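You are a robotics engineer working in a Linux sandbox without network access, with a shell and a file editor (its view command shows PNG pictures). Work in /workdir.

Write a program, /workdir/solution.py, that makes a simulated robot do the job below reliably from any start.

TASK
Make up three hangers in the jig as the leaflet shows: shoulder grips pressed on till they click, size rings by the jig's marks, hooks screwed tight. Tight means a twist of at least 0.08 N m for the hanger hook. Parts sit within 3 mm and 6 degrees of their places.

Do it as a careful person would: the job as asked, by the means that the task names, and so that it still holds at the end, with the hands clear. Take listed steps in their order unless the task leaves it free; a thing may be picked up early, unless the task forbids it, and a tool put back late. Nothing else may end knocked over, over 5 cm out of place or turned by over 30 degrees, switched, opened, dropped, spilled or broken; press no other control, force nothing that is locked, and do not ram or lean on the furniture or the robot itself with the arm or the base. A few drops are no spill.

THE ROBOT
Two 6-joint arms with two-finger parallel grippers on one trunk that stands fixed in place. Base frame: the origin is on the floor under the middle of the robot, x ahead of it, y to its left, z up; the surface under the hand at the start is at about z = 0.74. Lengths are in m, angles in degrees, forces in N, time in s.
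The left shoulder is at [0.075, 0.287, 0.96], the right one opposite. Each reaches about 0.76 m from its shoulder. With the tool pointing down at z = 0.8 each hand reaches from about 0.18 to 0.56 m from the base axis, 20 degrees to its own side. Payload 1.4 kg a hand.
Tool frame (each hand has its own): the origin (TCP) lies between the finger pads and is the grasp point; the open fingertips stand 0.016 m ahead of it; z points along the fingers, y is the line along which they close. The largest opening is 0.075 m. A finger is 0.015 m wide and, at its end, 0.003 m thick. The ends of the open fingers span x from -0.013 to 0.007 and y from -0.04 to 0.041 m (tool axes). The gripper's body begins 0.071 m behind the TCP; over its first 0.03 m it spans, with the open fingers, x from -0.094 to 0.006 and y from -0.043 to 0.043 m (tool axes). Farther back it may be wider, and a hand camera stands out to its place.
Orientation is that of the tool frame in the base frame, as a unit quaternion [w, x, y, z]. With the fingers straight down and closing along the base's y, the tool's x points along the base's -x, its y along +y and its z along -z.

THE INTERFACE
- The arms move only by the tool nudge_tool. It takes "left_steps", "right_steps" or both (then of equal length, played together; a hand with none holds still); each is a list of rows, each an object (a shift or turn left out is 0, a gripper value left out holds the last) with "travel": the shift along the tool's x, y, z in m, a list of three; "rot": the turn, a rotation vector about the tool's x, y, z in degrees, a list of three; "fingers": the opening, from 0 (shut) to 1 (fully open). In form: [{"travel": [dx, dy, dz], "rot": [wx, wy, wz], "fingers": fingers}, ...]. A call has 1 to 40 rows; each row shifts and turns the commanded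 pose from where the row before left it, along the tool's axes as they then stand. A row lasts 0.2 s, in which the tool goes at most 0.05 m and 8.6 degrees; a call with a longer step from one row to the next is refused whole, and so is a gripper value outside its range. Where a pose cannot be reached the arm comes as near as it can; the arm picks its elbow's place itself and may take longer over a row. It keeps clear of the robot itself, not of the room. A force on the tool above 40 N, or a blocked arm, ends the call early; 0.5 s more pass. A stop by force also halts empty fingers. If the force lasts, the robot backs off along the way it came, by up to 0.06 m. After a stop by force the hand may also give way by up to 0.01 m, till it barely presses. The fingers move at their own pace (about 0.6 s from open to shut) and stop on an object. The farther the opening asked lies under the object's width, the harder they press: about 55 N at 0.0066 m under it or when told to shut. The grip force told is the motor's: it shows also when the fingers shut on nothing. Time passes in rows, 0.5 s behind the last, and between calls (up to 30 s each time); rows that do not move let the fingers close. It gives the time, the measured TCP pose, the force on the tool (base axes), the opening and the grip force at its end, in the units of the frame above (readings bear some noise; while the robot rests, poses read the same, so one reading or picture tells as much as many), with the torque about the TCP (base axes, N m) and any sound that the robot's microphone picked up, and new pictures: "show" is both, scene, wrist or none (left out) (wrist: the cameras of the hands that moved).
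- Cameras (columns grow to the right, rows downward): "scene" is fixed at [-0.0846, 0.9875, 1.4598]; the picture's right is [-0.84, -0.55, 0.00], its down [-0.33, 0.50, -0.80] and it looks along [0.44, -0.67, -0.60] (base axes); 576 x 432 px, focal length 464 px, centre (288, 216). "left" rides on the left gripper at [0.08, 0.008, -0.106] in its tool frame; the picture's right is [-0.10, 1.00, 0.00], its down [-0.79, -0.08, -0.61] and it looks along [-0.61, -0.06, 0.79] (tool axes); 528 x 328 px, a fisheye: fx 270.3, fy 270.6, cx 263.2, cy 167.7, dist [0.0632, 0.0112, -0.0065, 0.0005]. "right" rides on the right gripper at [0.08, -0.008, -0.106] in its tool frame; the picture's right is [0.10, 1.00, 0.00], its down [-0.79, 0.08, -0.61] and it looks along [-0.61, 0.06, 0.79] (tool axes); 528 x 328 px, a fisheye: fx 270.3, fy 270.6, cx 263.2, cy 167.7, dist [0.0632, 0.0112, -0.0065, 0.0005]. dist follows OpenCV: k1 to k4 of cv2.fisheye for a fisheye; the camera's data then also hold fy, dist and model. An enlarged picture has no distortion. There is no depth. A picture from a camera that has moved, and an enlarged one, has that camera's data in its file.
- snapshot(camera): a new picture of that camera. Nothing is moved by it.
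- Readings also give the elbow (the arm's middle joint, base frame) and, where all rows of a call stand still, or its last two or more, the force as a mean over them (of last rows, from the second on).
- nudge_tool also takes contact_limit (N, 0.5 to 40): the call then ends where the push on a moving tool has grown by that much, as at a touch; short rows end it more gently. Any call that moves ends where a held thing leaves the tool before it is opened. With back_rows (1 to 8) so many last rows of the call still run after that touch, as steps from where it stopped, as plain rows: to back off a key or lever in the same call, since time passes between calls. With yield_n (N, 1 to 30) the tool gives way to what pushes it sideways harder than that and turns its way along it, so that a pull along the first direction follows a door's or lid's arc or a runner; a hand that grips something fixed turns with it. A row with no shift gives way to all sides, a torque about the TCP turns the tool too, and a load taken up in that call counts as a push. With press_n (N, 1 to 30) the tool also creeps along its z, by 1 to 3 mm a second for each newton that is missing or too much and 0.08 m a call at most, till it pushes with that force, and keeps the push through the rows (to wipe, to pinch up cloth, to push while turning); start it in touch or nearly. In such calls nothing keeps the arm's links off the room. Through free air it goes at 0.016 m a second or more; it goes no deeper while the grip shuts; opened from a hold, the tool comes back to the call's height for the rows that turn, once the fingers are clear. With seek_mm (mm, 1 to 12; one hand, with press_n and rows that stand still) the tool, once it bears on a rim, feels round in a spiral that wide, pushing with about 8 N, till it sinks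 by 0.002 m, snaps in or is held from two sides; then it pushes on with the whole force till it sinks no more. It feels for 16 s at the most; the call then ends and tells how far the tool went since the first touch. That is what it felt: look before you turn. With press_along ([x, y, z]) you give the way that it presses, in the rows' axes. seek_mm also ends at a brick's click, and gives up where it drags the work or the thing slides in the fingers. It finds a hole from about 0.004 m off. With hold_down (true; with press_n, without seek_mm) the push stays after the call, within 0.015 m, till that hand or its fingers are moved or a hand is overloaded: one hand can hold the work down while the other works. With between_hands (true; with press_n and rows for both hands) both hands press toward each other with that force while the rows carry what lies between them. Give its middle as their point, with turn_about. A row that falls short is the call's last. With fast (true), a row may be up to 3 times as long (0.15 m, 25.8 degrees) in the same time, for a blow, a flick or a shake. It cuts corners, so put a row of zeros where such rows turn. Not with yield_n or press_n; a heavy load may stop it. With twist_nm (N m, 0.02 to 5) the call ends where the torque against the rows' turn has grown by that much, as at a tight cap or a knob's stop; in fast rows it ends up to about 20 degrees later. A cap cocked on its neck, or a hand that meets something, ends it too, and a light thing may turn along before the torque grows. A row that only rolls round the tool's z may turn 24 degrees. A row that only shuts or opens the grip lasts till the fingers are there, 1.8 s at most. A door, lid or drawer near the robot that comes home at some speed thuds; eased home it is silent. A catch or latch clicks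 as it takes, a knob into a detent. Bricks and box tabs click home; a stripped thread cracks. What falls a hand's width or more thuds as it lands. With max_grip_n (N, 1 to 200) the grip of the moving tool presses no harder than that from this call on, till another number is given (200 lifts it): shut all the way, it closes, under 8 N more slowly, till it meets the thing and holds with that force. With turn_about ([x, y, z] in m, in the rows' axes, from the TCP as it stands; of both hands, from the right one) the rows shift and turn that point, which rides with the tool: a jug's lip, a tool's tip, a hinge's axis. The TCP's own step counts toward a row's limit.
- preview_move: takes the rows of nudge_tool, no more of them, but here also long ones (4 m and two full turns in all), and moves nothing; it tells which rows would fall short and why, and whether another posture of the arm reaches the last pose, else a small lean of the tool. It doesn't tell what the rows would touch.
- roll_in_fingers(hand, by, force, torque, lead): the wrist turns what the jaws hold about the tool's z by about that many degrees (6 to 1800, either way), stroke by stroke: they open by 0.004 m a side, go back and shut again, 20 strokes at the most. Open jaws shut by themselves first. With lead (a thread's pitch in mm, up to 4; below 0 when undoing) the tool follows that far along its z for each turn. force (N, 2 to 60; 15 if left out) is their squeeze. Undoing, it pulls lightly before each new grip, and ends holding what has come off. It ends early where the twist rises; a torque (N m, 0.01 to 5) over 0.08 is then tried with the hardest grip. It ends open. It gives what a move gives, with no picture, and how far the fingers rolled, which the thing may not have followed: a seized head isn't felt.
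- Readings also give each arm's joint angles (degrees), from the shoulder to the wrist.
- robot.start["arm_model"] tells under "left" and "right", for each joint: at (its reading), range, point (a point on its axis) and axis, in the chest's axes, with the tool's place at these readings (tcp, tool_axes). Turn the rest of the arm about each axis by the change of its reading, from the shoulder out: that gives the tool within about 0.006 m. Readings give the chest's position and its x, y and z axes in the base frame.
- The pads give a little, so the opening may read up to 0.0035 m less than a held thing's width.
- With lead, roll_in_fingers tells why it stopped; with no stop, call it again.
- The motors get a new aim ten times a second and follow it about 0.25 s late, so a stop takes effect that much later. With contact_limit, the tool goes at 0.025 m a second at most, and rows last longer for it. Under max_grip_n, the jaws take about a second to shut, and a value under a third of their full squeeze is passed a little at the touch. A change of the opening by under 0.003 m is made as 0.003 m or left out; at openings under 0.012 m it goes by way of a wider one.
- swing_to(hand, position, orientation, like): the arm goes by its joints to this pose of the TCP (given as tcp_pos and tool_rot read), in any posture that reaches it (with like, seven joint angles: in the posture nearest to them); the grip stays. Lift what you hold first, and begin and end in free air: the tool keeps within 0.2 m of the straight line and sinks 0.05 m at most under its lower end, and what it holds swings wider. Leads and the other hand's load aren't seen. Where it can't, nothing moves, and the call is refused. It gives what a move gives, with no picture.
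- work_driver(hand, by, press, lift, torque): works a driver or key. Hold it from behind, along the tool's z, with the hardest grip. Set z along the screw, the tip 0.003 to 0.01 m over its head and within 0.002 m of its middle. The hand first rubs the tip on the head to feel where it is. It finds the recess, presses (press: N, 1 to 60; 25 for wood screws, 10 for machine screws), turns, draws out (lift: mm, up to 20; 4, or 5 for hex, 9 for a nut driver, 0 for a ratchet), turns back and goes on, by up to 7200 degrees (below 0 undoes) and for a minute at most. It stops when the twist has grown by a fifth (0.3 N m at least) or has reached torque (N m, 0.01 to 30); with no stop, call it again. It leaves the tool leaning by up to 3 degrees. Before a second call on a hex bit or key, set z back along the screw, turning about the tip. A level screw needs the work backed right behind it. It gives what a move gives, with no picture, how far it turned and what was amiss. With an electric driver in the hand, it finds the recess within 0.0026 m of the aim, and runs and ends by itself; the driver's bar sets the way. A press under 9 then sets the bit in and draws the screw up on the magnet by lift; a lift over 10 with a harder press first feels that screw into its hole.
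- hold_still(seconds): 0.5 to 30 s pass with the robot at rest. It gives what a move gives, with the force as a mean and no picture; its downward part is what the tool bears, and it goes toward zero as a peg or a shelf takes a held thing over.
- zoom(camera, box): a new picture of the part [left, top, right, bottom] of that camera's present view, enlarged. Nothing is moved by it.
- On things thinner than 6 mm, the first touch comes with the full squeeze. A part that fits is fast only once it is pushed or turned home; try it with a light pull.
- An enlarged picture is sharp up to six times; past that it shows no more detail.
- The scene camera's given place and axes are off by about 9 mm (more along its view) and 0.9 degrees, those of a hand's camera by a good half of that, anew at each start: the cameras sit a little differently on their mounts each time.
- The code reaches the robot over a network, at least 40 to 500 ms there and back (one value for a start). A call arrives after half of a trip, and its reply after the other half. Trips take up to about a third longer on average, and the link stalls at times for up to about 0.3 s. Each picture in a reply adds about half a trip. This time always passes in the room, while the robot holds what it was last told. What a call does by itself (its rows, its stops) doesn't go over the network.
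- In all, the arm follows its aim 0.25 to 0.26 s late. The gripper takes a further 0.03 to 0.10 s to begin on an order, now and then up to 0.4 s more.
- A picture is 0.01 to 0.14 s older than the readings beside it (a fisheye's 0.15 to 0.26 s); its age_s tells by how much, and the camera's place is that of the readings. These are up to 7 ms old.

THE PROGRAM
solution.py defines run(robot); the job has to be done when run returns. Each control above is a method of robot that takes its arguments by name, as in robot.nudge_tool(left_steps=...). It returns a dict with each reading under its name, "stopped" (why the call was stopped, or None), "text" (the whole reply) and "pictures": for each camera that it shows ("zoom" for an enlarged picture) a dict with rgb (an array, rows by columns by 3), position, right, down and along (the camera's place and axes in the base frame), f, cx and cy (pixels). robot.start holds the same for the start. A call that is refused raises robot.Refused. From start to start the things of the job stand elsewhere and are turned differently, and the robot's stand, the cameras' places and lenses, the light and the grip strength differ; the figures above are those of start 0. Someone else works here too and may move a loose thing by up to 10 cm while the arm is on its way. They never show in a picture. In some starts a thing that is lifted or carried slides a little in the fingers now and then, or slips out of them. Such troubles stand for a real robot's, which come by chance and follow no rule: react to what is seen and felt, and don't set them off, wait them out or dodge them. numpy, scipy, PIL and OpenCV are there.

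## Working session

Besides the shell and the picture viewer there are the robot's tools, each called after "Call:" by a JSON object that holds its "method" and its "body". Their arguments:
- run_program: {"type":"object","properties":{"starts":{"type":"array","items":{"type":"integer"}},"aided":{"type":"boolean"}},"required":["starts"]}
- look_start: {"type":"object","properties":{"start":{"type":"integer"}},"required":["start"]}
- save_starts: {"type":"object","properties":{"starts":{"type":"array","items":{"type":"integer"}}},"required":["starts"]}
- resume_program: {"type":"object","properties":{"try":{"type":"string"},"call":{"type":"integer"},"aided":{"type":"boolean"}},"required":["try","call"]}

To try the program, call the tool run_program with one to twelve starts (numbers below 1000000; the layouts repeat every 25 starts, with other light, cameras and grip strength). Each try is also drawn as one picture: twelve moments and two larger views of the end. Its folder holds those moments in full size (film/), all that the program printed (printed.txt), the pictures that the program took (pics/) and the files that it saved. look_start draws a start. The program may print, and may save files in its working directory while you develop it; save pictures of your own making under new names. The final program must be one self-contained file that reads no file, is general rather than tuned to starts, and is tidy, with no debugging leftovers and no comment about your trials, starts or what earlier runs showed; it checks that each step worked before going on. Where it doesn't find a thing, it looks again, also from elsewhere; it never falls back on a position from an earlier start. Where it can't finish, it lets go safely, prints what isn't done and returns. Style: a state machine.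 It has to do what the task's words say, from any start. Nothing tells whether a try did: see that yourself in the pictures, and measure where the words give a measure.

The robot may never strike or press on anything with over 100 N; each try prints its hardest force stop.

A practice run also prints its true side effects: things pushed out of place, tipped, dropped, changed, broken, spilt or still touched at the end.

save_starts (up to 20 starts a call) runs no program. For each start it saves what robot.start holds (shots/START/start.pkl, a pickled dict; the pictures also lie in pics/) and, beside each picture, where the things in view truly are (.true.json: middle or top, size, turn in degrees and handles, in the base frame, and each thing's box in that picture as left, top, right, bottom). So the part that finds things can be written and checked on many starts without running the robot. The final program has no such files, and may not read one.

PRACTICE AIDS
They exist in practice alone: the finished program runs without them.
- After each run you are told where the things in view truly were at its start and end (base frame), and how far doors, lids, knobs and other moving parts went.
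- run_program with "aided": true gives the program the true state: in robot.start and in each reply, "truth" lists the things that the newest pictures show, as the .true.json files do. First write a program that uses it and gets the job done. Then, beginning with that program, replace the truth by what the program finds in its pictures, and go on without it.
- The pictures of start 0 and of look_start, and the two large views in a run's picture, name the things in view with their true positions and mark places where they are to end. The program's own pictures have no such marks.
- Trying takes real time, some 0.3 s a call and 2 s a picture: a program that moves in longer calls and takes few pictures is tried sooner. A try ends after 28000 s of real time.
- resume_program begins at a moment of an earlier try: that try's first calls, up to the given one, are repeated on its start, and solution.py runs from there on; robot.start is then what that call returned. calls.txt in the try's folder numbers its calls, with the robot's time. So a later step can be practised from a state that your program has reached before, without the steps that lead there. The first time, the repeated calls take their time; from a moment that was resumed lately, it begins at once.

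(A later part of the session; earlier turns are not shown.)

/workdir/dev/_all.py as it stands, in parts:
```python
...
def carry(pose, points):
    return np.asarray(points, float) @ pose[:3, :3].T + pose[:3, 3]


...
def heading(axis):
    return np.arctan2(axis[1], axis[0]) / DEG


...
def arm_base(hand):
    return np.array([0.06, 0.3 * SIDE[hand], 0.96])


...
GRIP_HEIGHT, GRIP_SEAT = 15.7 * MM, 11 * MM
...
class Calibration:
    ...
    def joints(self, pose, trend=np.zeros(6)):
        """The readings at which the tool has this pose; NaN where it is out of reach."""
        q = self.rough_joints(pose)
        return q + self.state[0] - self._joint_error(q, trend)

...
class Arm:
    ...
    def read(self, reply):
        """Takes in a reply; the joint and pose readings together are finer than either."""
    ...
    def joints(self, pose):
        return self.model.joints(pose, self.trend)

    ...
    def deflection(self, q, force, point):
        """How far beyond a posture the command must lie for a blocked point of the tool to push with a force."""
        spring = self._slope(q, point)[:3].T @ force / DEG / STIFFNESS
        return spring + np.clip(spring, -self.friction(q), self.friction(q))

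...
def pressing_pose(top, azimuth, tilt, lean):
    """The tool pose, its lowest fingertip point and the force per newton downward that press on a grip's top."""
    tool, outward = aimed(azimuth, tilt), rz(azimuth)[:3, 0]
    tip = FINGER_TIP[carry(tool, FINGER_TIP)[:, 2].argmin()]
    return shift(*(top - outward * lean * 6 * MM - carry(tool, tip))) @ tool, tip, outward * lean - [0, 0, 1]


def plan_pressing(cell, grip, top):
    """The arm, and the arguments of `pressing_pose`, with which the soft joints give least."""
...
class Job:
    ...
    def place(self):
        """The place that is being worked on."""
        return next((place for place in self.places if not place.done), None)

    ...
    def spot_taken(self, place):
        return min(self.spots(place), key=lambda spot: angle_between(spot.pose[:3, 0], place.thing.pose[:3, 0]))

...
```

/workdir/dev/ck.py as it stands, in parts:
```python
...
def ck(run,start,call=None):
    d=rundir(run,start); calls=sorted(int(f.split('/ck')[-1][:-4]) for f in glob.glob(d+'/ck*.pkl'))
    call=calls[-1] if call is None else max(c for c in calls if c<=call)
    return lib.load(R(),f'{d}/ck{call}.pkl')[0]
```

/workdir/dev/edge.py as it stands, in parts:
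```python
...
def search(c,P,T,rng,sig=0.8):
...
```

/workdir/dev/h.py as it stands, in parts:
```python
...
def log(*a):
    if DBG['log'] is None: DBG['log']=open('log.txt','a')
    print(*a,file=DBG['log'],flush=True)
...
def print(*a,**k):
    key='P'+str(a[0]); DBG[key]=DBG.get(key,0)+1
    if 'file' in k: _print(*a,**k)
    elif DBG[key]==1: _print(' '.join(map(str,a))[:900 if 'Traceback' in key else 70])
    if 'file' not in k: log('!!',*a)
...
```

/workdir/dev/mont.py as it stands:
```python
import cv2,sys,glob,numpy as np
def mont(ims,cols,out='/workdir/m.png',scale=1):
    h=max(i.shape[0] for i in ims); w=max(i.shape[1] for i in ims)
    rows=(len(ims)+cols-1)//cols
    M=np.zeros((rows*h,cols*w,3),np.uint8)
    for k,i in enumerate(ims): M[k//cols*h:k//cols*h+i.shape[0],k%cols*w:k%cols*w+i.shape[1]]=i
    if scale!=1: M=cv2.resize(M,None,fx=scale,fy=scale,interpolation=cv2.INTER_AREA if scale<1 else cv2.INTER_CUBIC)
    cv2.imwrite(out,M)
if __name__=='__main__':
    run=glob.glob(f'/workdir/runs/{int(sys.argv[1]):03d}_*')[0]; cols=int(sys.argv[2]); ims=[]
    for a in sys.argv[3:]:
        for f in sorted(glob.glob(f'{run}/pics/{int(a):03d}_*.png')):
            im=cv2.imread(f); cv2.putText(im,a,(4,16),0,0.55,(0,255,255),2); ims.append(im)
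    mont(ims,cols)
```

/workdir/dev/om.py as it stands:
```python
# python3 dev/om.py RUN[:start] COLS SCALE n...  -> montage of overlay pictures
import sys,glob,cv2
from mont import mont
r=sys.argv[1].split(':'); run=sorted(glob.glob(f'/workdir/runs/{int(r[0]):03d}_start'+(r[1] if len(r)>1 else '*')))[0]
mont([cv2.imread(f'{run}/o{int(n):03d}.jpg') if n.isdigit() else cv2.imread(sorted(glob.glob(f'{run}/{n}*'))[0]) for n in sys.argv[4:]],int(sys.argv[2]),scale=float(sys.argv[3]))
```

View /workdir/m.png

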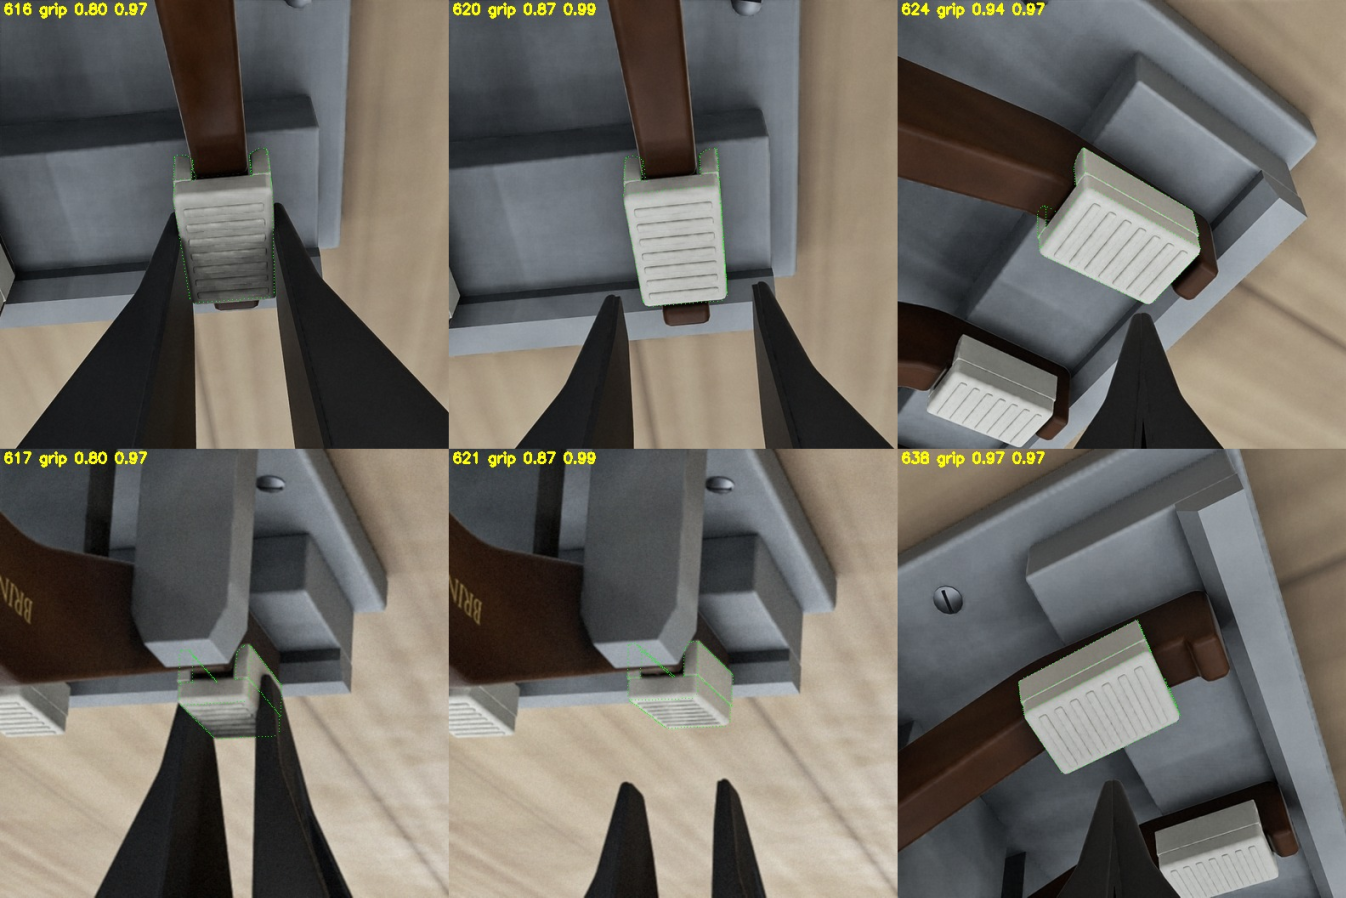

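```bash
cd /workdir/dev && cat ck.py && cat > t110.py <<'EOF'
from ck import *
import glob,re,sys
rows=[]
for f in sorted(glob.glob('/workdir/runs/036_start*/log.txt')+glob.glob('/workdir/runs/030_start*/log.txt')):
    L=open(f).read().split('\n'); run,start=re.search(r'(\d+)_start(\d+)',f).groups()
    for i,l in enumerate(L):
        m=re.match(r'FASTEN call (\d+) .*\[the (left|right) grip of the (\w+)',l)
        if m and L[i-1].startswith('  depth'):
            try: job=ck(int(run),int(start),int(m[1]))
            except Exception as e: continue
            sp=job.spot_taken(job.place); s=np.sign(sp.pose[1,1])*np.sign(job.place.along)  # + = outward
            after=[float(x) for x in L[i-1].split()[1:]]
            j=i-2
            while not L[j].startswith('  depth'): j-=1
            held=[float(x) for x in L[j].split()[1:]]
            k=i+1; n=0; first=None
            while not re.match('[A-Z]',L[k]):
                n+=L[k].startswith('  lined')
                if 'snap' in L[k] and L[k].startswith('  press') and first is None: first=L[k].split()[1]
                k+=1
            rows.append((held[1]*s,held[2],after[1]*s,after[2],after[3]*s,after[0],after[4],n,first,run,start,m[2],m[3]))
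for r in sorted(rows): print('held y %.1f z %.1f | after y %.1f z %.1f rx %.1f | x %.1f ry %.1f | presses %d at %s'%r[:9],*r[9:])
EOF
python3 t110.py
```

```text
from lib import *
import lib,os,time,pickle
exec(open('/workdir/dev/h.py').read().split('class Counting')[0],lib.__dict__); lib.NOTE=lambda *a:None
class R: n=0
def ck(run,start,call=None):
    d=rundir(run,start); calls=sorted(int(f.split('/ck')[-1][:-4]) for f in glob.glob(d+'/ck*.pkl'))
    call=calls[-1] if call is None else max(c for c in calls if c<=call)
    return lib.load(R(),f'{d}/ck{call}.pkl')[0]
held y -1.7 z 3.9 | after y -2.1 z 2.5 rx -4.8 | x -0.1 ry -1.6 | presses 3 at 16 036 17 right near
held y -1.7 z 5.3 | after y 2.2 z -0.2 rx 0.7 | x 0.4 ry -1.5 | presses 1 at 16 036 16 left middle
held y -1.5 z 4.6 | after y 0.4 z 2.1 rx -1.0 | x -0.1 ry 0.4 | presses 1 at 13 030 35 right near
held y -1.2 z 3.8 | after y -0.1 z 3.0 rx -1.1 | x 0.7 ry -1.4 | presses 1 at 16 030 0 left near
held y -1.2 z 4.6 | after y -0.7 z 2.5 rx -4.9 | x -0.8 ry 2.4 | presses 1 at 16 030 28 right middle
held y -1.1 z 3.4 | after y -0.7 z 2.4 rx -0.7 | x 0.3 ry -1.0 | presses 1 at 13 036 16 right near
held y -1.1 z 4.8 | after y 1.7 z 0.2 rx 0.8 | x 0.2 ry -0.0 | presses 1 at 16 030 31 left near
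held y -1.0 z 3.5 | after y 0.7 z 1.9 rx -0.2 | x 0.8 ry -1.8 | presses 1 at 13 036 20 left middle
held y -1.0 z 6.5 | after y -2.0 z 2.1 rx -3.0 | x 0.2 ry 0.0 | presses 3 at None 036 18 right middle
held y -0.8 z 3.8 | after y 0.8 z 1.4 rx -0.2 | x -0.3 ry -0.6 | presses 1 at 13 036 17 left middle
held y -0.8 z 4.3 | after y 1.1 z 1.1 rx -1.6 | x 0.5 ry -4.7 | presses 1 at 16 030 36 left middle
held y -0.7 z 4.4 | after y -2.7 z 2.6 rx -5.5 | x 0.7 ry -1.7 | presses 3 at None 036 15 left near
held y -0.7 z 4.5 | after y 1.3 z 1.1 rx -0.2 | x -0.1 ry 0.3 | presses 1 at 16 036 21 right middle
held y -0.7 z 4.6 | after y 0.9 z 1.5 rx 0.8 | x 0.3 ry -0.6 | presses 1 at 13 036 16 right middle
held y -0.7 z 4.8 | after y 1.1 z 1.2 rx 0.7 | x 0.5 ry -1.0 | presses 1 at 16 036 12 right near
held y -0.7 z 5.6 | after y 0.8 z 1.3 rx 0.1 | x -0.3 ry -0.6 | presses 1 at 0 036 13 right far
held y -0.6 z 5.0 | after y 1.1 z 1.4 rx 0.0 | x 0.0 ry -0.8 | presses 1 at 16 030 0 right far
held y -0.6 z 6.3 | after y 1.0 z 0.9 rx -0.1 | x 0.1 ry -1.5 | presses 1 at 16 036 17 right middle
held y -0.5 z 4.1 | after y 1.1 z 1.1 rx 0.6 | x 0.1 ry -0.7 | presses 1 at 16 030 31 right far
held y -0.5 z 4.3 | after y 0.7 z 2.2 rx -0.8 | x -0.0 ry 1.8 | presses 1 at 13 036 20 right near
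held y -0.5 z 6.4 | after y 1.1 z 1.2 rx 0.5 | x -0.1 ry 0.3 | presses 1 at 16 030 30 right near
held y -0.4 z 3.6 | after y -0.2 z 2.5 rx -1.5 | x -0.3 ry 0.4 | presses 1 at 16 036 16 left near
held y -0.4 z 5.1 | after y 1.0 z 1.2 rx 0.3 | x -0.2 ry -0.1 | presses 1 at 13 036 12 right far
held y -0.4 z 5.1 | after y 1.2 z 1.3 rx 0.7 | x 0.2 ry -0.6 | presses 1 at 16 036 20 right middle
held y -0.4 z 6.2 | after y 0.6 z 1.3 rx -1.2 | x 0.5 ry -1.9 | presses 1 at 13 030 0 left far
held y -0.4 z 6.4 | after y 0.9 z 1.3 rx 0.3 | x -0.4 ry 2.0 | presses 1 at 13 030 35 right middle
held y -0.4 z 6.5 | after y 1.3 z 1.4 rx -0.8 | x -0.3 ry 2.1 | presses 1 at 13 036 13 left far
held y -0.3 z 3.5 | after y 1.2 z 1.1 rx -0.1 | x -0.1 ry 0.4 | presses 1 at 16 036 21 left far
held y -0.3 z 3.6 | after y 1.5 z 1.2 rx 0.4 | x 0.4 ry -1.6 | presses 1 at 16 030 31 right middle
held y -0.3 z 4.6 | after y 1.1 z 1.0 rx -0.2 | x 0.1 ry 0.4 | presses 1 at 13 036 17 left far
held y -0.3 z 4.7 | after y 1.4 z 0.8 rx 0.8 | x 0.3 ry 0.8 | presses 1 at 16 030 31 left middle
held y -0.3 z 4.9 | after y 1.0 z 1.6 rx -0.9 | x -0.2 ry -0.2 | presses 1 at 16 030 36 left near
held y -0.3 z 5.4 | after y 1.2 z 1.1 rx 0.5 | x -0.2 ry -0.0 | presses 1 at 16 036 12 right middle
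held y -0.3 z 5.9 | after y 1.4 z 1.5 rx -0.0 | x -0.3 ry 0.1 | presses 1 at 16 036 15 left far
held y -0.2 z 4.0 | after y 1.0 z 1.2 rx -1.2 | x 0.3 ry -1.4 | presses 1 at 16 030 31 left far
held y -0.2 z 4.5 | after y 1.6 z 1.1 rx 0.4 | x 0.1 ry -0.5 | presses 1 at 16 030 36 right far
held y -0.2 z 5.0 | after y 1.0 z 1.2 rx -1.0 | x 0.2 ry -1.1 | presses 1 at 16 030 36 left far
held y -0.2 z 5.6 | after y 0.8 z 1.0 rx 0.1 | x -0.1 ry 0.1 | presses 1 at 0 036 20 right far
held y -0.1 z 3.5 | after y 1.4 z 1.3 rx -0.2 | x -0.2 ry -0.3 | presses 1 at 13 036 15 right middle
held y -0.1 z 4.1 | after y 1.5 z 1.6 rx -1.3 | x 0.5 ry -1.3 | presses 1 at 16 030 28 left near
held y -0.1 z 4.6 | after y 0.1 z 4.3 rx -3.1 | x 0.0 ry -1.2 | presses 1 at 0 030 36 right near
held y -0.1 z 5.4 | after y 0.8 z 1.5 rx 0.0 | x -0.4 ry 0.6 | presses 1 at 16 036 14 right middle
held y -0.1 z 5.4 | after y 0.9 z 1.6 rx -1.4 | x 0.3 ry -0.6 | presses 1 at 13 036 14 left middle
held y -0.1 z 5.5 | after y 1.4 z 1.0 rx -0.3 | x -0.1 ry -0.3 | presses 1 at 16 036 17 right far
held y -0.0 z 2.8 | after y 0.1 z 1.7 rx -1.3 | x -0.8 ry 1.8 | presses 1 at 13 036 18 left middle
held y 0.0 z 3.8 | after y 1.3 z 1.4 rx 0.0 | x 0.4 ry -1.9 | presses 1 at 13 036 14 right far
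held y -0.0 z 4.6 | after y 0.6 z 1.8 rx -1.2 | x 0.2 ry -1.3 | presses 1 at 16 030 30 left near
held y -0.0 z 4.8 | after y 1.1 z 1.3 rx 1.6 | x -0.1 ry 0.5 | presses 1 at 13 036 18 right far
held y 0.0 z 4.9 | after y 1.4 z 1.2 rx 0.8 | x -0.0 ry 0.3 | presses 1 at 16 030 0 left middle
held y -0.0 z 5.1 | after y 1.2 z 1.5 rx -1.4 | x -0.4 ry 1.3 | presses 1 at 13 036 21 left middle
held y -0.0 z 5.4 | after y 0.4 z 2.2 rx -0.0 | x 0.9 ry -1.1 | presses 1 at 16 030 31 right near
held y 0.0 z 5.6 | after y 1.5 z 0.5 rx 1.2 | x -0.5 ry -0.3 | presses 1 at 16 030 30 left middle
held y -0.0 z 5.9 | after y 1.6 z 1.1 rx 2.2 | x 0.1 ry -1.1 | presses 1 at 13 036 14 left far
held y 0.1 z 4.5 | after y 1.5 z 1.5 rx -0.1 | x -0.3 ry 0.2 | presses 1 at 13 036 12 left far
held y 0.1 z 4.6 | after y 0.9 z 1.5 rx -1.4 | x -0.2 ry 0.1 | presses 1 at 13 036 18 left far
held y 0.1 z 6.2 | after y 1.4 z 1.7 rx -0.2 | x 0.5 ry -0.2 | presses 1 at 16 036 12 left middle
held y 0.2 z 2.0 | after y 0.9 z 0.8 rx 0.2 | x -0.1 ry 0.4 | presses 1 at 16 036 21 right near
held y 0.2 z 3.7 | after y 0.3 z 1.3 rx -1.4 | x -0.1 ry -0.0 | presses 1 at 16 030 30 left far
held y 0.2 z 3.8 | after y 1.0 z 1.4 rx -1.4 | x -0.3 ry 1.8 | presses 1 at 16 036 16 left far
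held y 0.2 z 4.0 | after y 0.3 z 2.1 rx -0.9 | x 0.7 ry -1.6 | presses 1 at 16 036 13 left near
held y 0.2 z 4.1 | after y 1.2 z 1.2 rx 0.0 | x 0.0 ry -0.5 | presses 1 at 16 036 21 right far
held y 0.2 z 4.1 | after y 1.3 z 1.8 rx 0.1 | x -0.2 ry -0.1 | presses 1 at 13 036 15 left middle
held y 0.2 z 4.9 | after y 1.6 z 0.7 rx 2.2 | x -0.1 ry -0.4 | presses 1 at 16 036 20 left near
held y 0.2 z 5.7 | after y 1.0 z 1.8 rx -1.9 | x 0.6 ry -0.9 | presses 1 at 16 030 28 left far
held y 0.2 z 6.2 | after y 1.2 z 1.9 rx -1.3 | x -0.4 ry 0.4 | presses 1 at 16 030 35 left middle
held y 0.3 z 3.9 | after y 1.4 z 1.1 rx 0.2 | x -0.2 ry 0.9 | presses 1 at 13 030 28 right far
held y 0.3 z 4.2 | after y 1.1 z 1.4 rx -0.8 | x -0.3 ry 0.6 | presses 1 at 16 036 26 left near
held y 0.3 z 4.6 | after y 1.7 z 0.8 rx 1.4 | x 0.4 ry 0.5 | presses 1 at 16 036 15 right far
held y 0.3 z 5.5 | after y 1.5 z 1.6 rx -0.2 | x -0.4 ry 0.5 | presses 1 at 16 036 12 left near
held y 0.3 z 5.8 | after y 1.3 z 1.2 rx 1.1 | x 0.1 ry 0.2 | presses 1 at 13 036 13 right middle
held y 0.3 z 6.0 | after y 1.2 z 1.4 rx -0.6 | x -0.3 ry 2.1 | presses 1 at 13 036 26 right near
held y 0.4 z 3.9 | after y 1.0 z 0.7 rx 1.0 | x 0.1 ry 0.4 | presses 1 at 16 030 35 left near
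held y 0.4 z 4.0 | after y 1.5 z 1.5 rx 0.4 | x 0.4 ry -2.0 | presses 1 at 0 036 34 left far
held y 0.4 z 4.3 | after y 1.3 z 0.4 rx 0.9 | x 0.2 ry 0.2 | presses 1 at 16 036 18 left near
held y 0.4 z 5.0 | after y 1.2 z 0.7 rx 0.9 | x 0.1 ry 0.3 | presses 1 at 16 036 14 left near
held y 0.4 z 5.8 | after y 1.0 z 1.6 rx -1.3 | x -0.0 ry 1.7 | presses 3 at None 036 34 right far
held y 0.4 z 6.3 | after y 1.0 z 1.4 rx -1.8 | x 0.0 ry -0.6 | presses 1 at 13 036 20 left far
held y 0.5 z 3.8 | after y 1.3 z 1.3 rx -0.9 | x -0.3 ry 0.7 | presses 1 at 16 030 26 left far
held y 0.5 z 4.6 | after y 1.0 z 1.2 rx 1.2 | x -0.1 ry -2.6 | presses 1 at 16 030 34 left far
held y 0.5 z 5.2 | after y 1.3 z 1.4 rx 0.7 | x 0.3 ry -2.4 | presses 1 at 13 036 13 right near
held y 0.5 z 5.3 | after y 0.7 z 1.7 rx -1.1 | x 0.4 ry -1.1 | presses 1 at 16 030 35 left far
held y 0.6 z 4.6 | after y 1.5 z 1.4 rx 0.3 | x 0.2 ry -0.5 | presses 1 at 16 036 17 left near
held y 0.6 z 4.8 | after y 0.8 z 1.1 rx 0.6 | x -0.1 ry 0.7 | presses 1 at 16 030 30 right far
held y 0.6 z 5.0 | after y 1.3 z 1.1 rx 0.7 | x 0.2 ry -1.1 | presses 1 at 16 030 35 right far
held y 0.6 z 5.3 | after y 1.3 z 1.7 rx -0.1 | x -1.0 ry 2.8 | presses 1 at 16 036 18 right near
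held y 0.7 z 2.5 | after y 0.6 z 1.2 rx 0.7 | x 0.0 ry -0.7 | presses 1 at 16 030 36 right middle
held y 0.7 z 4.2 | after y 1.4 z 0.9 rx 0.0 | x 0.4 ry -0.6 | presses 1 at 16 036 21 left near
held y 0.7 z 4.9 | after y 1.0 z 1.1 rx 0.0 | x 0.1 ry -0.1 | presses 1 at 16 030 0 right middle
held y 0.8 z 3.7 | after y 1.5 z 1.3 rx 0.6 | x -0.4 ry 1.9 | presses 1 at 13 030 30 right middle
held y 0.8 z 3.8 | after y 0.3 z 2.2 rx -2.2 | x -0.9 ry 2.8 | presses 1 at 13 030 28 left middle
held y 0.8 z 4.5 | after y 0.9 z 1.6 rx -1.3 | x 0.6 ry -2.3 | presses 1 at 16 036 26 left middle
held y 0.8 z 4.7 | after y 0.8 z 1.3 rx -1.4 | x 0.1 ry 1.1 | presses 1 at 0 036 26 right middle
held y 0.9 z 3.5 | after y 1.3 z 1.1 rx -0.5 | x 0.1 ry -0.4 | presses 1 at 13 036 16 right far
held y 0.9 z 4.4 | after y 0.3 z 2.8 rx -4.5 | x -0.4 ry 1.8 | presses 1 at 16 030 0 right near
held y 0.9 z 4.7 | after y 0.6 z 1.2 rx -0.8 | x -0.3 ry 1.1 | presses 1 at 0 036 26 left far
held y 1.1 z 4.8 | after y 1.2 z 1.7 rx -1.0 | x -0.4 ry 1.2 | presses 1 at 16 036 13 left middle
held y 1.3 z 4.5 | after y 1.3 z 1.3 rx -1.1 | x -0.0 ry 1.7 | presses 1 at None 030 26 right far
held y 1.3 z 4.7 | after y 0.9 z 1.4 rx -1.3 | x -0.5 ry -0.2 | presses 1 at 13 036 26 right far
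held y 1.4 z 4.5 | after y 2.6 z 0.8 rx 0.1 | x -0.1 ry 1.1 | presses 1 at 13 030 28 right near
held y 1.6 z 4.5 | after y 0.9 z 1.3 rx -1.1 | x -0.1 ry 0.5 | presses 1 at 16 036 14 right near
```

```bash
cd /workdir && L=$(grep -n '^FASTEN.*right grip of the far' runs/036_start34/log.txt | head -1 | cut -d: -f1); sed -n "$((L-8)),$((L+75))p" runs/036_start34/log.txt | cut -c1-130 | grep -v ' jig '; grep -n -A16 '^FASTEN.*left grip of the far' runs/036_start34/log.txt | cut -c1-100; grep -A18 '^FASTEN.*grip of the far' runs/036_start26/log.txt | cut -c1-100 | grep -v ' o[0-9]'
```

```text
  o302 c584 l bar 0.94/49/0.94/1 | 0.3 0.4 0.3 0.0 -0.2 0.1
  o303 c585 r bar 0.88/56/0.56/43 | 2.7 1.8 2.0 -0.2 -1.2 -0.0
  o304,305 c585 l grip* 0.86/303/0.91/1 | 1.4 -0.0 -0.4 0.3 -0.8 0.1
  depth 0.3 0.4 5.8 0.5 0.7 -0.3
  o306 c589 l bar 0.92/91/0.97/3 | -0.7 0.7 0.9 0.1 1.0 -0.1
  o307 c590 r bar 0.76/141/0.54/20 | 1.5 0.3 1.5 0.1 0.4 0.4
  o308,309 c590 l grip 0.70/421/0.97/2 | 0.0 -1.0 0.1 1.3 -1.7 0.8
  depth -0.0 1.0 1.6 -1.3 1.7 0.6
FASTEN call 590 cpu 163 [the right grip of the far hanger] 
  o311 c597 l bar 0.90/89/0.97/3 | -0.6 0.5 0.6 0.1 0.8 -0.1
  o312 c597 l grip 0.80/216/0.97/2 | -0.1 -1.2 -0.2 0.5 -0.5 -0.6
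  lined 2 -0.37 -0.22 -0.00 -0.60 0.34 -0.54
  press 4 3.2 2.5 0.4 13.5 
  press 7 4.5 -2.1 -2.9 11.9 
  TEXT 605 stops so far: 1 stopped in row 4 (left hand): the arm was blocked (hand on something outside); the commanded pose is no
  STOPPED stopped in row 4 (left hand): the arm was blocked (hand on something outside); the commanded pose is now the measured on
  TEXT 607 stops so far: 1 | q 29 65 55 5 112 17
  o314 c613 l bar 0.89/89/0.97/3 | -0.7 0.5 0.5 0.1 0.9 -0.1
  o315 c613 l grip 0.67/229/0.97/6 | -0.3 -1.0 0.6 0.3 -4.2 0.2
  lined 2 0.16 -0.81 -0.00 0.19 -0.25 0.02
  press 4 3.2 4.9 -0.1 13.8 
  press 7 4.5 0.8 -1.7 12.1 
  STOPPED stopped in row 4 (left hand): the arm was blocked (hand on something outside); the commanded pose is now the measured on
  o317 c629 l bar 0.86/91/0.95/4 | -0.9 0.1 0.6 0.1 1.4 -0.1
  o318 c629 l grip 0.78/227/0.97/2 | -0.6 -1.0 -0.3 0.2 0.4 -0.4
  lined 3 0.12 -0.39 -0.00 0.42 -0.45 0.03
  press 4 3.2 3.3 -0.9 13.6 
  press 7 4.5 -1.8 -3.8 11.8 
  STOPPED stopped in row 4 (left hand): the arm was blocked (hand on something outside); the commanded pose is now the measured on
  o319 c642 l bar 0.92/89/0.95/3 | -0.4 0.1 1.1 0.1 0.8 -0.1
  o320 c642 l grip 0.72/224/0.97/3 | -0.2 -1.2 1.1 0.4 0.0 0.6
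  depth 0.2 1.2 1.1 -0.4 -0.0 0.1
!! FASTEN: the grip did not click home
RECOVER call 642 cpu 169 [the right grip of the far hanger] 
CHOOSE call 647 cpu 169 [the right grip of the far hanger] 
FASTEN call 647 cpu 169 [the right grip of the far hanger] 
  o322 c652 l bar 0.90/89/0.96/3 | -0.6 0.5 0.6 0.1 0.8 -0.1
  o323 c652 l grip 0.80/225/0.97/1 | -0.4 -1.0 -0.1 0.7 -0.9 0.0
  lined 2 -0.31 0.66 -0.00 0.51 -0.40 0.21
  press 4 3.2 2.6 1.4 13.1 
  press 7 4.5 -2.7 -2.5 11.9 
  STOPPED stopped in row 4 (left hand): the arm was blocked (hand on something outside); the commanded pose is now the measured on
  o325 c668 l bar 0.92/91/0.95/3 | -0.7 0.2 0.5 0.1 1.1 -0.1
  o326 c668 l grip 0.79/227/0.97/1 | -0.5 -1.1 -0.2 0.2 0.4 -0.5
  lined 2 -0.67 -0.06 -0.00 0.71 -0.27 0.21
  press 4 3.2 1.0 -1.5 13.5 
  press 7 4.5 -2.4 -5.1 11.7 
  STOPPED stopped in row 4 (left hand): the arm was blocked (hand on something outside); the commanded pose is now the measured on
  o328 c684 l bar 0.89/89/0.97/3 | -0.6 0.5 0.6 0.1 1.0 -0.1
  o329 c684 l grip 0.77/227/0.97/2 | -0.5 -1.2 -0.2 0.1 0.4 -0.0
  lined 2 0.13 -0.31 -0.00 0.46 -0.64 0.09
  press 4 3.2 0.7 -1.0 14.0 
  press 7 4.5 -3.3 -4.5 11.6 
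  STOPPED stopped in row 4 (left hand): the arm was blocked (hand on something outside); the commanded pose is now the measured on
  o330 c696 l bar 0.92/91/0.90/5 | -0.8 -0.9 1.2 0.1 0.7 -0.2
  o331 c696 l grip 0.73/222/0.97/4 | 0.2 -1.4 0.9 0.2 -0.1 0.4
  depth -0.2 1.4 0.9 -0.2 0.1 0.4
!! FASTEN: the grip did not click home
RECOVER call 696 cpu 176 [the right grip of the far hanger] 
CHOOSE call 701 cpu 176 [the right grip of the far hanger] 
FASTEN call 701 cpu 176 [the right grip of the far hanger] 
  o333 c706 l bar 0.91/89/0.96/3 | -0.6 0.4 0.6 0.1 0.7 -0.1
  o334 c706 l grip 0.75/228/0.97/2 | -0.2 -0.9 0.1 0.9 -1.8 0.1
  lined 1 0.22 -0.92 -0.00 0.45 -0.89 0.47
  press 4 3.2 1.3 0.0 13.4 
  press 7 4.5 -3.0 -3.4 11.7 
  STOPPED stopped in row 4 (left hand): the arm was blocked (hand on something outside); the commanded pose is now the measured on
  o336 c721 l bar 0.88/89/0.98/3 | -0.6 0.5 0.6 0.1 0.8 -0.1
  o337 c721 l grip 0.76/227/0.97/2 | -0.3 -0.8 -0.0 0.9 -1.6 -0.0
  lined 2 0.36 -0.06 -0.00 0.29 -0.44 0.41
  press 4 3.2 1.9 0.8 13.6 
  press 7 4.5 -2.7 -2.7 11.6 
  STOPPED stopped in row 4 (left hand): the arm was blocked (hand on something outside); the commanded pose is now the measured on
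  o339 c737 l bar 0.89/89/0.95/4 | -0.7 0.2 0.6 0.1 0.9 -0.2
  o340 c737 l grip 0.75/228/0.97/2 | -0.2 -0.8 0.1 1.0 -2.2 0.1
343:FASTEN call 524 cpu 144 [the left grip of the far hanger] 
344-  o282 c530 l jig 0.86/700/0.76/2 | -0.3 0.4 -0.4 0.0 0.1 0.1
345-  o283 c531 l bar 0.94/83/0.96/1 | 0.0 -0.6 0.1 -0.0 -0.1 0.1
346-  o284 c531 l grip 0.81/224/0.97/2 | -0.3 1.3 -0.2 -0.1 1.5 0.3
347-  lined 1 -0.09 0.05 -0.00 -0.50 -0.64 0.44
348-  press 4 3.0 1.4 -0.4 14.7 
349-  press 7 4.2 1.7 0.1 13.2 
350-  press 10 5.3 1.7 0.4 11.5 
351-  press 13 6.5 2.2 0.8 9.9 
352-  HEARD snap call 540
353-  TEXT 540 heard: snap | q -4 55 68 16 78 -18
354-  press 0 7.6 2.2 0.9 7.8 snap
355-CHOOSE call 543 cpu 146 [the right grip of the far hanger] 
356-PICK call 543 cpu 146 [the right grip of the far hanger] grip at 0.461 0.208 left w32 final tilt
357-  o285 c547 l grip 0.86/215/0.44/2 | -0.9 -1.5 -0.3 0.3 0.5 -0.2
358-  o286 c550 l grip 0.88/177/0.27/1 | -0.4 -0.0 0.1 0.2 0.2 0.2
359-  o287 c553 l grip 0.85/169/0.18/1 | -0.2 0.1 0.1 0.3 0.0 0.3
FASTEN call 658 cpu 171 [the left grip of the far hanger] 
  lined 2 0.41 0.19 -0.00 -0.55 -0.64 -0.09
  press 4 3.0 -2.5 0.9 14.2 
  press 7 4.2 -2.6 0.3 12.6 
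  press 10 5.4 -3.0 0.1 11.0 
  press 13 6.5 -3.2 0.1 9.2 
  HEARD snap call 675
  TEXT 675 heard: snap | q 5 56 67 16 76 -17
  press 0 7.7 -3.0 0.4 7.9 snap
CHOOSE call 678 cpu 173 [the right grip of the far hanger] 
PICK call 678 cpu 174 [the right grip of the far hanger] grip at 0.374 0.093 right w32 final tilt 46
  gap 30.8 off -0.4 0.2 0.1 0.5 -0.2 -0.1 q 54 40 115 -23 97 10
--
FASTEN call 726 cpu 182 [the right grip of the far hanger] 
  lined 6 0.15 0.22 -0.00 0.23 -0.13 0.24
  press 4 3.2 -2.3 -2.6 15.2 
  press 7 4.4 -2.1 -2.6 13.7 
  press 10 5.6 -2.2 -2.3 12.1 
  HEARD snap call 748
  press 13 6.9 -2.8 -3.1 9.6 snap
CHOOSE call 751 cpu 184 [the left grip of the middle hanger] 
PICK call 751 cpu 184 [the left grip of the middle hanger] grip at 0.405 0.028 left w32 final tilt 2
  gap 30.8 off 0.9 0.1 0.2 0.2 -0.3 -0.1 q 37 41 98 26 71 -58
DELIVER call 771 cpu 185 [the left grip of the middle hanger] 
```

```bash
cd /workdir/dev && cat > t111.py <<'EOF'
from ck import *
for run,start,call in ((36,34,590),(36,34,524),(36,26,726),(36,26,658)):
    job=ck(run,start,call); cell=job.cell; sp=job.spot_taken(job.place); top=carry(sp.pose,[0,0,GRIP_HEIGHT+.0015])
    print(start,job.place,top.round(3),[round(np.linalg.norm((top-arm_base(a.hand))[:2]),3) for a in cell.arms])
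    for k in range(3):
        arm,way=plan_pressing(cell,job.place.thing,top); tool,tip,force=pressing_pose(top,*way); q=arm.joints(tool)
        print('  ',arm.hand,np.round(way,2),'radial',round(heading(top-arm_base(arm.hand))),'q',q.round(0),'defl',arm.deflection(q,force*16,tip).round(1))
EOF
python3 t111.py; cd ..; L=$(grep -n '^FASTEN.*hook' runs/036_start26/log.txt | head -1 | cut -d: -f1); sed -n "$((L-4)),$((L+400))p" runs/036_start26/log.txt | grep -v 'turned [0-9]* gap [0-3]\.\| jig ' | cut -c1-150 | head -70
```

```text
34 the right grip of the far hanger [0.66 0.02 0.8 ] [np.float64(0.66), np.float64(0.676)]
   left [-5.28 50.    0.45] radial -25 q [ 31.  64.  55.   9. 110.  17.] defl [-1.5  8.3  4.2  8.8 -1.8 -0.2]
   left [-5.28 50.    0.45] radial -25 q [ 31.  64.  55.   9. 110.  17.] defl [-1.5  8.3  4.2  8.8 -1.8 -0.2]
   left [-5.28 50.    0.45] radial -25 q [ 31.  64.  55.   9. 110.  17.] defl [-1.5  8.3  4.2  8.8 -1.8 -0.2]
34 the left grip of the far hanger [0.66 0.33 0.8 ] [np.float64(0.598), np.float64(0.867)]
   left [-17.3  40.    0.3] radial 3 q [ -5.  54.  69.  15.  77. -17.] defl [0.9 7.7 4.  7.5 0.6 0.4]
   left [22.7 40.   0.3] radial 3 q [  1.  54.  69.  15. 107.  19.] defl [-1.   7.7  4.   7.4 -1.7 -0.1]
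   left [22.7 40.   0.3] radial 3 q [  1.  54.  69.  15. 107.  19.] defl [-1.   7.7  4.   7.4 -1.7 -0.1]
26 the right grip of the far hanger [ 0.67 -0.08  0.8 ] [np.float64(0.715), np.float64(0.648)]
   right [20.21 40.    0.3 ] radial 20 q [19. 64. 51. 22. 89.  2.] defl [ 0.   8.1  4.3  7.4  0.9 -0.3]
   right [20.21 40.    0.3 ] radial 20 q [19. 64. 51. 22. 89.  2.] defl [ 0.   8.1  4.3  7.4  0.9 -0.3]
   right [20.21 40.    0.45] radial 20 q [19. 63. 52. 22. 89.  2.] defl [ 0.1  7.9  3.8  4.3  0.9 -0.3]
26 the left grip of the far hanger [0.66 0.23 0.8 ] [np.float64(0.601), np.float64(0.801)]
   left [-26.34  40.     0.3 ] radial -6 q [  4.  55.  68.  16.  75. -17.] defl [0.9 7.7 4.1 7.5 1.5 0.1]
   left [13.66 40.    0.3 ] radial -6 q [ 10.  54.  68.  15. 104.  19.] defl [-1.   7.8  4.1  7.8 -0.9 -0.5]
   left [-26.34  40.     0.3 ] radial -6 q [  4.  55.  68.  16.  75. -17.] defl [0.9 7.7 4.1 7.5 1.5 0.1]
  o627 c1310 r bar 0.90/67/0.96/12 | 1.9 0.4 1.5 0.1 -3.0 -0.3
  o628 c1311 l bar 0.93/163/0.86/7 | -0.1 -1.1 0.9 0.0 0.5 -0.0
  o629,630 c1311 r hook 0.79/518/0.98/4 | 0.6 -1.4 -0.8 -0.6 2.8 -0.3
  depth -1.2 -0.9 3.2 2.6 1.2 -1.7
FASTEN call 1311 cpu 340 [the hook of the far hanger] 
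  o632 c1318 l bar 0.92/168/0.98/8 | 1.3 -0.0 0.5 0.2 -1.8 -0.6
  o633 c1318 l hook 0.90/268/0.96/3 | 0.8 0.4 -0.2 -0.8 1.0 4.3
  depth 0.8 0.4 3.7 0.1 1.3 79.3
  turned 184 gap 4.2 lag 0.1 1.5 -0.7 0.4 0.4 -0.8
  turned 69 gap 4.2 lag 0.4 -1.7 1.6 -0.5 0.5 -1.9
  turned 46 gap 4.6 lag 0.5 -1.7 1.3 -0.3 0.8 -1.7
  turned 23 gap 4.9 lag 0.2 -1.5 1.0 -0.5 0.6 -2.1
  turned 0 gap 5.3 lag 0.0 -1.3 1.0 -0.8 0.2 -2.2
  o635 c1340 l bar 0.91/164/0.95/10 | 1.5 -0.1 0.6 0.2 -2.0 -0.6
  o636 c1340 l hook 0.90/259/0.96/7 | 1.3 -0.1 -0.9 -0.3 1.9 5.3
  depth 1.3 -0.1 2.8 -2.1 0.9 -122.9
  turned 162 gap 4.2 lag 0.3 1.4 -0.5 -0.1 1.1 -2.0
  turned 69 gap 4.6 lag 0.3 -1.9 1.6 -0.3 0.6 -1.2
  turned 46 gap 4.6 lag 0.4 -1.9 1.4 -0.0 1.0 -2.2
  turned 23 gap 4.9 lag 0.2 -1.7 1.3 -0.5 0.5 -2.3
  turned 0 gap 5.3 lag 0.1 -1.6 1.9 -1.7 0.2 -2.5
  o638 c1359 l bar 0.92/167/0.98/9 | 1.4 -0.6 0.7 0.1 -2.1 -0.5
  o639 c1359 l hook 0.90/264/0.95/7 | 1.2 0.3 -0.2 -0.8 1.6 10.4
  depth 1.2 0.3 2.5 0.4 1.7 62.3
  turned 166 gap 4.6 lag 0.2 1.0 0.1 -0.7 1.1 -2.3
  turned 142 gap 4.2 lag 0.3 1.3 0.1 -1.0 1.1 -2.0
  turned 71 gap 4.6 lag 0.4 -2.1 2.0 -0.5 0.6 -2.2
  turned 47 gap 4.6 lag 0.4 -2.1 2.1 -0.7 0.6 -2.1
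  turned 24 gap 4.6 lag 0.2 -1.9 1.9 -1.0 0.5 -2.2
  turned 0 gap 4.9 lag -0.0 -1.6 1.7 -1.3 0.1 -2.5
  o641 c1380 l bar 0.90/165/0.97/9 | 1.4 0.2 0.6 0.2 -2.2 -0.6
  o642 c1380 l hook 0.87/262/0.95/7 | 1.3 0.0 -0.4 -0.5 1.8 6.7
  depth 1.3 0.0 2.1 -2.1 0.7 -121.4
  turned 163 gap 4.2 lag 0.2 1.0 0.3 -0.9 0.8 -2.5
  turned 70 gap 4.6 lag 0.3 -2.3 2.6 -1.0 0.5 -1.9
  turned 47 gap 4.9 lag 0.3 -2.4 2.5 -0.9 0.5 -2.0
  turned 23 gap 4.9 lag 0.1 -2.1 2.2 -1.1 0.3 -2.4
  turned 0 gap 5.3 lag -0.0 -1.8 2.1 -1.5 -0.1 -2.2
  o644 c1402 l bar 0.43/156/0.59/10 BAD | -0.5 0.6 -0.6 0.1 -0.8 -0.6
!! FASTEN: the bar is not to be seen
RECOVER call 1402 cpu 347 [the hook of the far hanger] 
CHOOSE call 1407 cpu 347 [the hook of the far hanger] 
FASTEN call 1407 cpu 347 [the hook of the far hanger] 
  o646 c1414 l bar 0.92/169/0.97/9 | 0.6 -0.0 0.0 0.2 -2.0 -0.6
  o647 c1414 l hook 0.89/261/0.95/7 | 1.3 0.1 -0.4 -0.7 1.5 11.3
  depth 1.3 0.1 1.6 0.4 1.6 63.1
  turned 71 gap 4.2 lag 0.3 -1.5 1.0 -0.1 0.6 -0.9
  turned 48 gap 4.6 lag 0.4 -1.4 0.6 0.5 0.7 -2.0
  turned 24 gap 4.6 lag 0.2 -1.5 1.1 -0.4 0.6 -1.6
  turned 0 gap 4.9 lag 0.1 -1.3 1.2 -0.8 0.2 -2.4
  o649 c1433 l bar 0.87/166/0.93/10 | 1.2 -0.8 0.6 0.1 -2.0 -0.5
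  o650 c1433 l hook 0.88/260/0.95/7 | 1.3 0.1 -0.4 -0.3 1.8 6.7
  depth 1.3 0.1 1.2 -2.0 0.8 -121.5
  turned 163 gap 4.2 lag 0.2 1.3 -0.2 -0.5 0.9 -2.2
  turned 140 gap 4.2 lag 0.3 1.5 -0.5 -0.4 1.2 -2.1
  turned 70 gap 4.6 lag 0.3 -1.9 1.8 -0.5 0.7 -2.2
  turned 47 gap 4.6 lag 0.3 -1.9 1.6 -0.3 0.6 -2.2
  turned 23 gap 4.9 lag 0.1 -1.8 1.6 -0.5 0.4 -2.2
  turned 0 gap 5.3 lag -0.1 -1.5 1.5 -1.1 0.1 -2.2
  o652 c1455 l bar 0.92/166/0.97/11 | 1.6 -0.8 0.7 0.1 -2.3 -0.5
  o653 c1455 l hook 0.89/264/0.95/7 | 1.3 0.4 -0.2 -1.0 1.6 12.0
  depth 1.3 0.4 0.9 0.2 1.7 63.9
  turned 168 gap 4.9 lag 0.1 1.2 -0.6 -0.1 0.8 -1.6
  turned 144 gap 4.6 lag 0.1 1.3 -0.5 -0.7 1.2 -2.0
  turned 72 gap 4.6 lag 0.4 -2.2 1.5 -0.0 0.9 -1.6
  turned 48 gap 4.9 lag 0.3 -2.2 2.0 -0.5 1.0 -2.1
  turned 24 gap 5.3 lag 0.1 -1.8 1.3 -0.5 0.7 -2.7
  turned 0 gap 5.6 lag 0.0 -1.7 1.5 -1.1 0.4 -2.2
  o655 c1478 l bar 0.89/165/0.97/9 | 1.1 0.3 0.3 0.2 -2.3 -0.6
  o656 c1478 l hook 0.85/243/0.96/7 | 1.3 0.1 -0.4 -0.7 1.6 13.7
```

```bash
cd /workdir && L=$(grep -n 'o655 c1478' runs/036_start26/log.txt | head -1 | cut -d: -f1); sed -n "$((L)),$((L+75))p" runs/036_start26/log.txt | grep -v ' jig ' | cut -c1-190; python3 dev/om.py 036:26 3 0.7 641 644 656
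```

```text
  o655 c1478 l bar 0.89/165/0.97/9 | 1.1 0.3 0.3 0.2 -2.3 -0.6
  o656 c1478 l hook 0.85/243/0.96/7 | 1.3 0.1 -0.4 -0.7 1.6 13.7
  depth 1.3 0.1 0.5 -1.9 0.6 -114.5
  turned 172 gap 4.6 lag 0.1 1.3 -0.4 -0.3 0.5 -2.1
  turned 150 gap 4.2 lag 0.3 1.2 0.0 -1.0 1.3 -2.4
  turned 129 gap 3.8 lag 0.3 1.1 0.6 -1.5 1.3 -2.0
  turned 107 gap 3.5 lag 0.2 0.1 0.7 -0.7 0.7 -1.5
  turned 86 gap 4.2 lag 0.3 -2.0 2.1 -0.9 0.6 -2.0
  turned 64 gap 4.6 lag 0.3 -2.2 2.2 -0.7 0.8 -1.9
  turned 43 gap 4.9 lag 0.3 -2.2 2.1 -0.5 0.6 -2.2
  turned 21 gap 5.3 lag 0.1 -2.1 2.0 -0.6 0.4 -2.8
  turned 0 gap 6.3 lag -0.1 -2.0 1.8 -0.5 0.3 -2.7
  o658 c1502 l bar 0.93/163/0.96/22 | 0.1 0.8 -0.4 0.3 -2.7 -0.8
  o659 c1502 l hook 0.89/248/0.97/13 | 1.6 -0.3 -0.5 -1.7 2.0 28.0
  depth 1.5 -0.3 -0.2 0.6 2.2 79.8
  turned 184 gap 5.9 lag -0.0 1.1 0.1 0.2 0.3 -2.9
  turned 161 gap 5.9 lag -0.1 1.2 0.5 -0.6 1.0 -2.0
  turned 138 gap 3.2 lag -0.0 1.4 0.2 -0.7 1.9 -1.8
  TEXT 1515 stopped in row 4 (left hand): the held thing left the tool; the commanded pose is now the measured one | q 19 47 59 20 86 43
  STOPPED stopped in row 4 (left hand): the held thing left the tool; the commanded pose is now the measured one call 1515 F -0.8 -0.1 1.7
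!! FASTEN: the left arm was stopped: stopped in row 4 (left hand): the held thing left the tool; the commanded pose is now the measured one
RECOVER call 1515 cpu 354 [the hook of the far hanger] 
CHOOSE call 1521 cpu 354 [the hook of the far hanger] 
FASTEN call 1521 cpu 354 [the hook of the far hanger] 
  o661 c1526 l bar 0.96/178/0.95/7 | -0.1 -0.5 0.5 0.1 1.3 -0.4
  o662 c1526 l hook 0.89/263/0.97/1 | 0.6 0.2 0.4 -0.5 0.4 0.2
  depth 0.6 0.2 0.4 -0.1 0.7 79.2
  turned 184 gap 5.6 lag 0.1 1.6 -0.9 0.6 0.8 -2.9
  turned 161 gap 5.9 lag 0.0 1.8 -0.9 0.7 1.2 -1.7
  turned 138 gap 3.2 lag -0.1 2.1 -1.4 0.5 1.7 -1.3
  TEXT 1538 stopped in row 1 (left hand): the held thing left the tool; the commanded pose is now the measured one | q 19 47 60 19 86 42
  STOPPED stopped in row 1 (left hand): the held thing left the tool; the commanded pose is now the measured one call 1538 F -0.4 -0.7 0.9
!! FASTEN: the left arm was stopped: stopped in row 1 (left hand): the held thing left the tool; the commanded pose is now the measured one
RECOVER call 1538 cpu 356 [the hook of the far hanger] 
CHOOSE call 1544 cpu 356 [the hook of the far hanger] 
FASTEN call 1544 cpu 356 [the hook of the far hanger] 
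  o664 c1549 l bar 0.92/173/0.97/9 | 0.7 -0.2 0.6 0.2 -0.1 -0.6
  o665 c1549 l hook 0.89/271/0.96/3 | 0.8 0.3 -0.3 -0.9 0.6 1.0
  depth 0.8 0.3 0.6 -0.3 1.2 79.8
  turned 184 gap 5.6 lag 0.0 1.5 -0.7 0.5 0.6 -3.1
  turned 161 gap 5.9 lag -0.0 1.7 -0.7 0.4 1.1 -2.5
  turned 138 gap 3.2 lag -0.0 1.8 -0.7 -0.1 1.9 -1.9
  TEXT 1557 stopped in row 3 (left hand): the held thing left the tool; the commanded pose is now the measured one | q 19 47 60 19 86 43
  STOPPED stopped in row 3 (left hand): the held thing left the tool; the commanded pose is now the measured one call 1557 F -0.9 0.1 0.2
!! FASTEN: the left arm was stopped: stopped in row 3 (left hand): the held thing left the tool; the commanded pose is now the measured one
RECOVER call 1557 cpu 358 [the hook of the far hanger] 
CHOOSE call 1563 cpu 358 [the hook of the far hanger] 
FASTEN call 1563 cpu 358 [the hook of the far hanger] 
  o667 c1570 l bar 0.92/172/0.98/6 | 0.4 -0.5 0.6 0.1 0.3 -0.5
  o668 c1570 l hook 0.89/270/0.96/3 | 0.8 0.3 -0.6 -0.8 0.7 0.4
  depth 0.8 0.3 0.5 -0.2 1.1 79.6
  turned 184 gap 5.6 lag 0.0 1.4 -0.7 0.6 0.5 -3.4
  turned 161 gap 6.6 lag 0.1 1.9 -1.2 0.9 1.1 -2.7
  turned 138 gap 3.2 lag -0.0 2.1 -1.4 0.6 1.9 -1.9
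  TEXT 1578 stopped in row 3 (left hand): the held thing left the tool; the commanded pose is now the measured one | q 19 47 60 18 86 43
  STOPPED stopped in row 3 (left hand): the held thing left the tool; the commanded pose is now the measured one call 1578 F 1.3 -0.1 -0.4
!! FASTEN: the left arm was stopped: stopped in row 3 (left hand): the held thing left the tool; the commanded pose is now the measured one
RECOVER call 1578 cpu 359 [the hook of the far hanger] 
CHOOSE call 1584 cpu 359 [the hook of the far hanger] 
FASTEN call 1584 cpu 359 [the hook of the far hanger] 
  o670 c1591 l bar 0.94/179/0.95/5 | 0.2 -0.7 0.4 0.1 0.2 -0.4
  o671 c1591 l hook 0.88/262/0.96/2 | 0.7 0.3 -0.6 -0.7 0.7 0.4
  depth 0.7 0.3 0.5 -0.2 1.0 79.5
  turned 184 gap 5.6 lag 0.0 1.5 -0.8 0.6 0.7 -3.0
  turned 161 gap 5.9 lag 0.1 1.8 -1.1 1.0 1.2 -2.4
  turned 138 gap 3.2 lag 0.1 1.9 -0.9 0.2 2.1 -2.0
  TEXT 1599 stopped in row 3 (left hand): the held thing left the tool; the commanded pose is now the measured one | q 19 47 60 19 86 43
  STOPPED stopped in row 3 (left hand): the held thing left the tool; the commanded pose is now the measured one call 1599 F 0.5 -0.3 1.0
!! FASTEN: the left arm was stopped: stopped in row 3 (left hand): the held thing left the tool; the commanded pose is now the measured one
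GIVE_UP call 1599 cpu 361 [the hook of the far hanger] 
FINISH call 1605 cpu 361 [the hook of the far hanger] 
```

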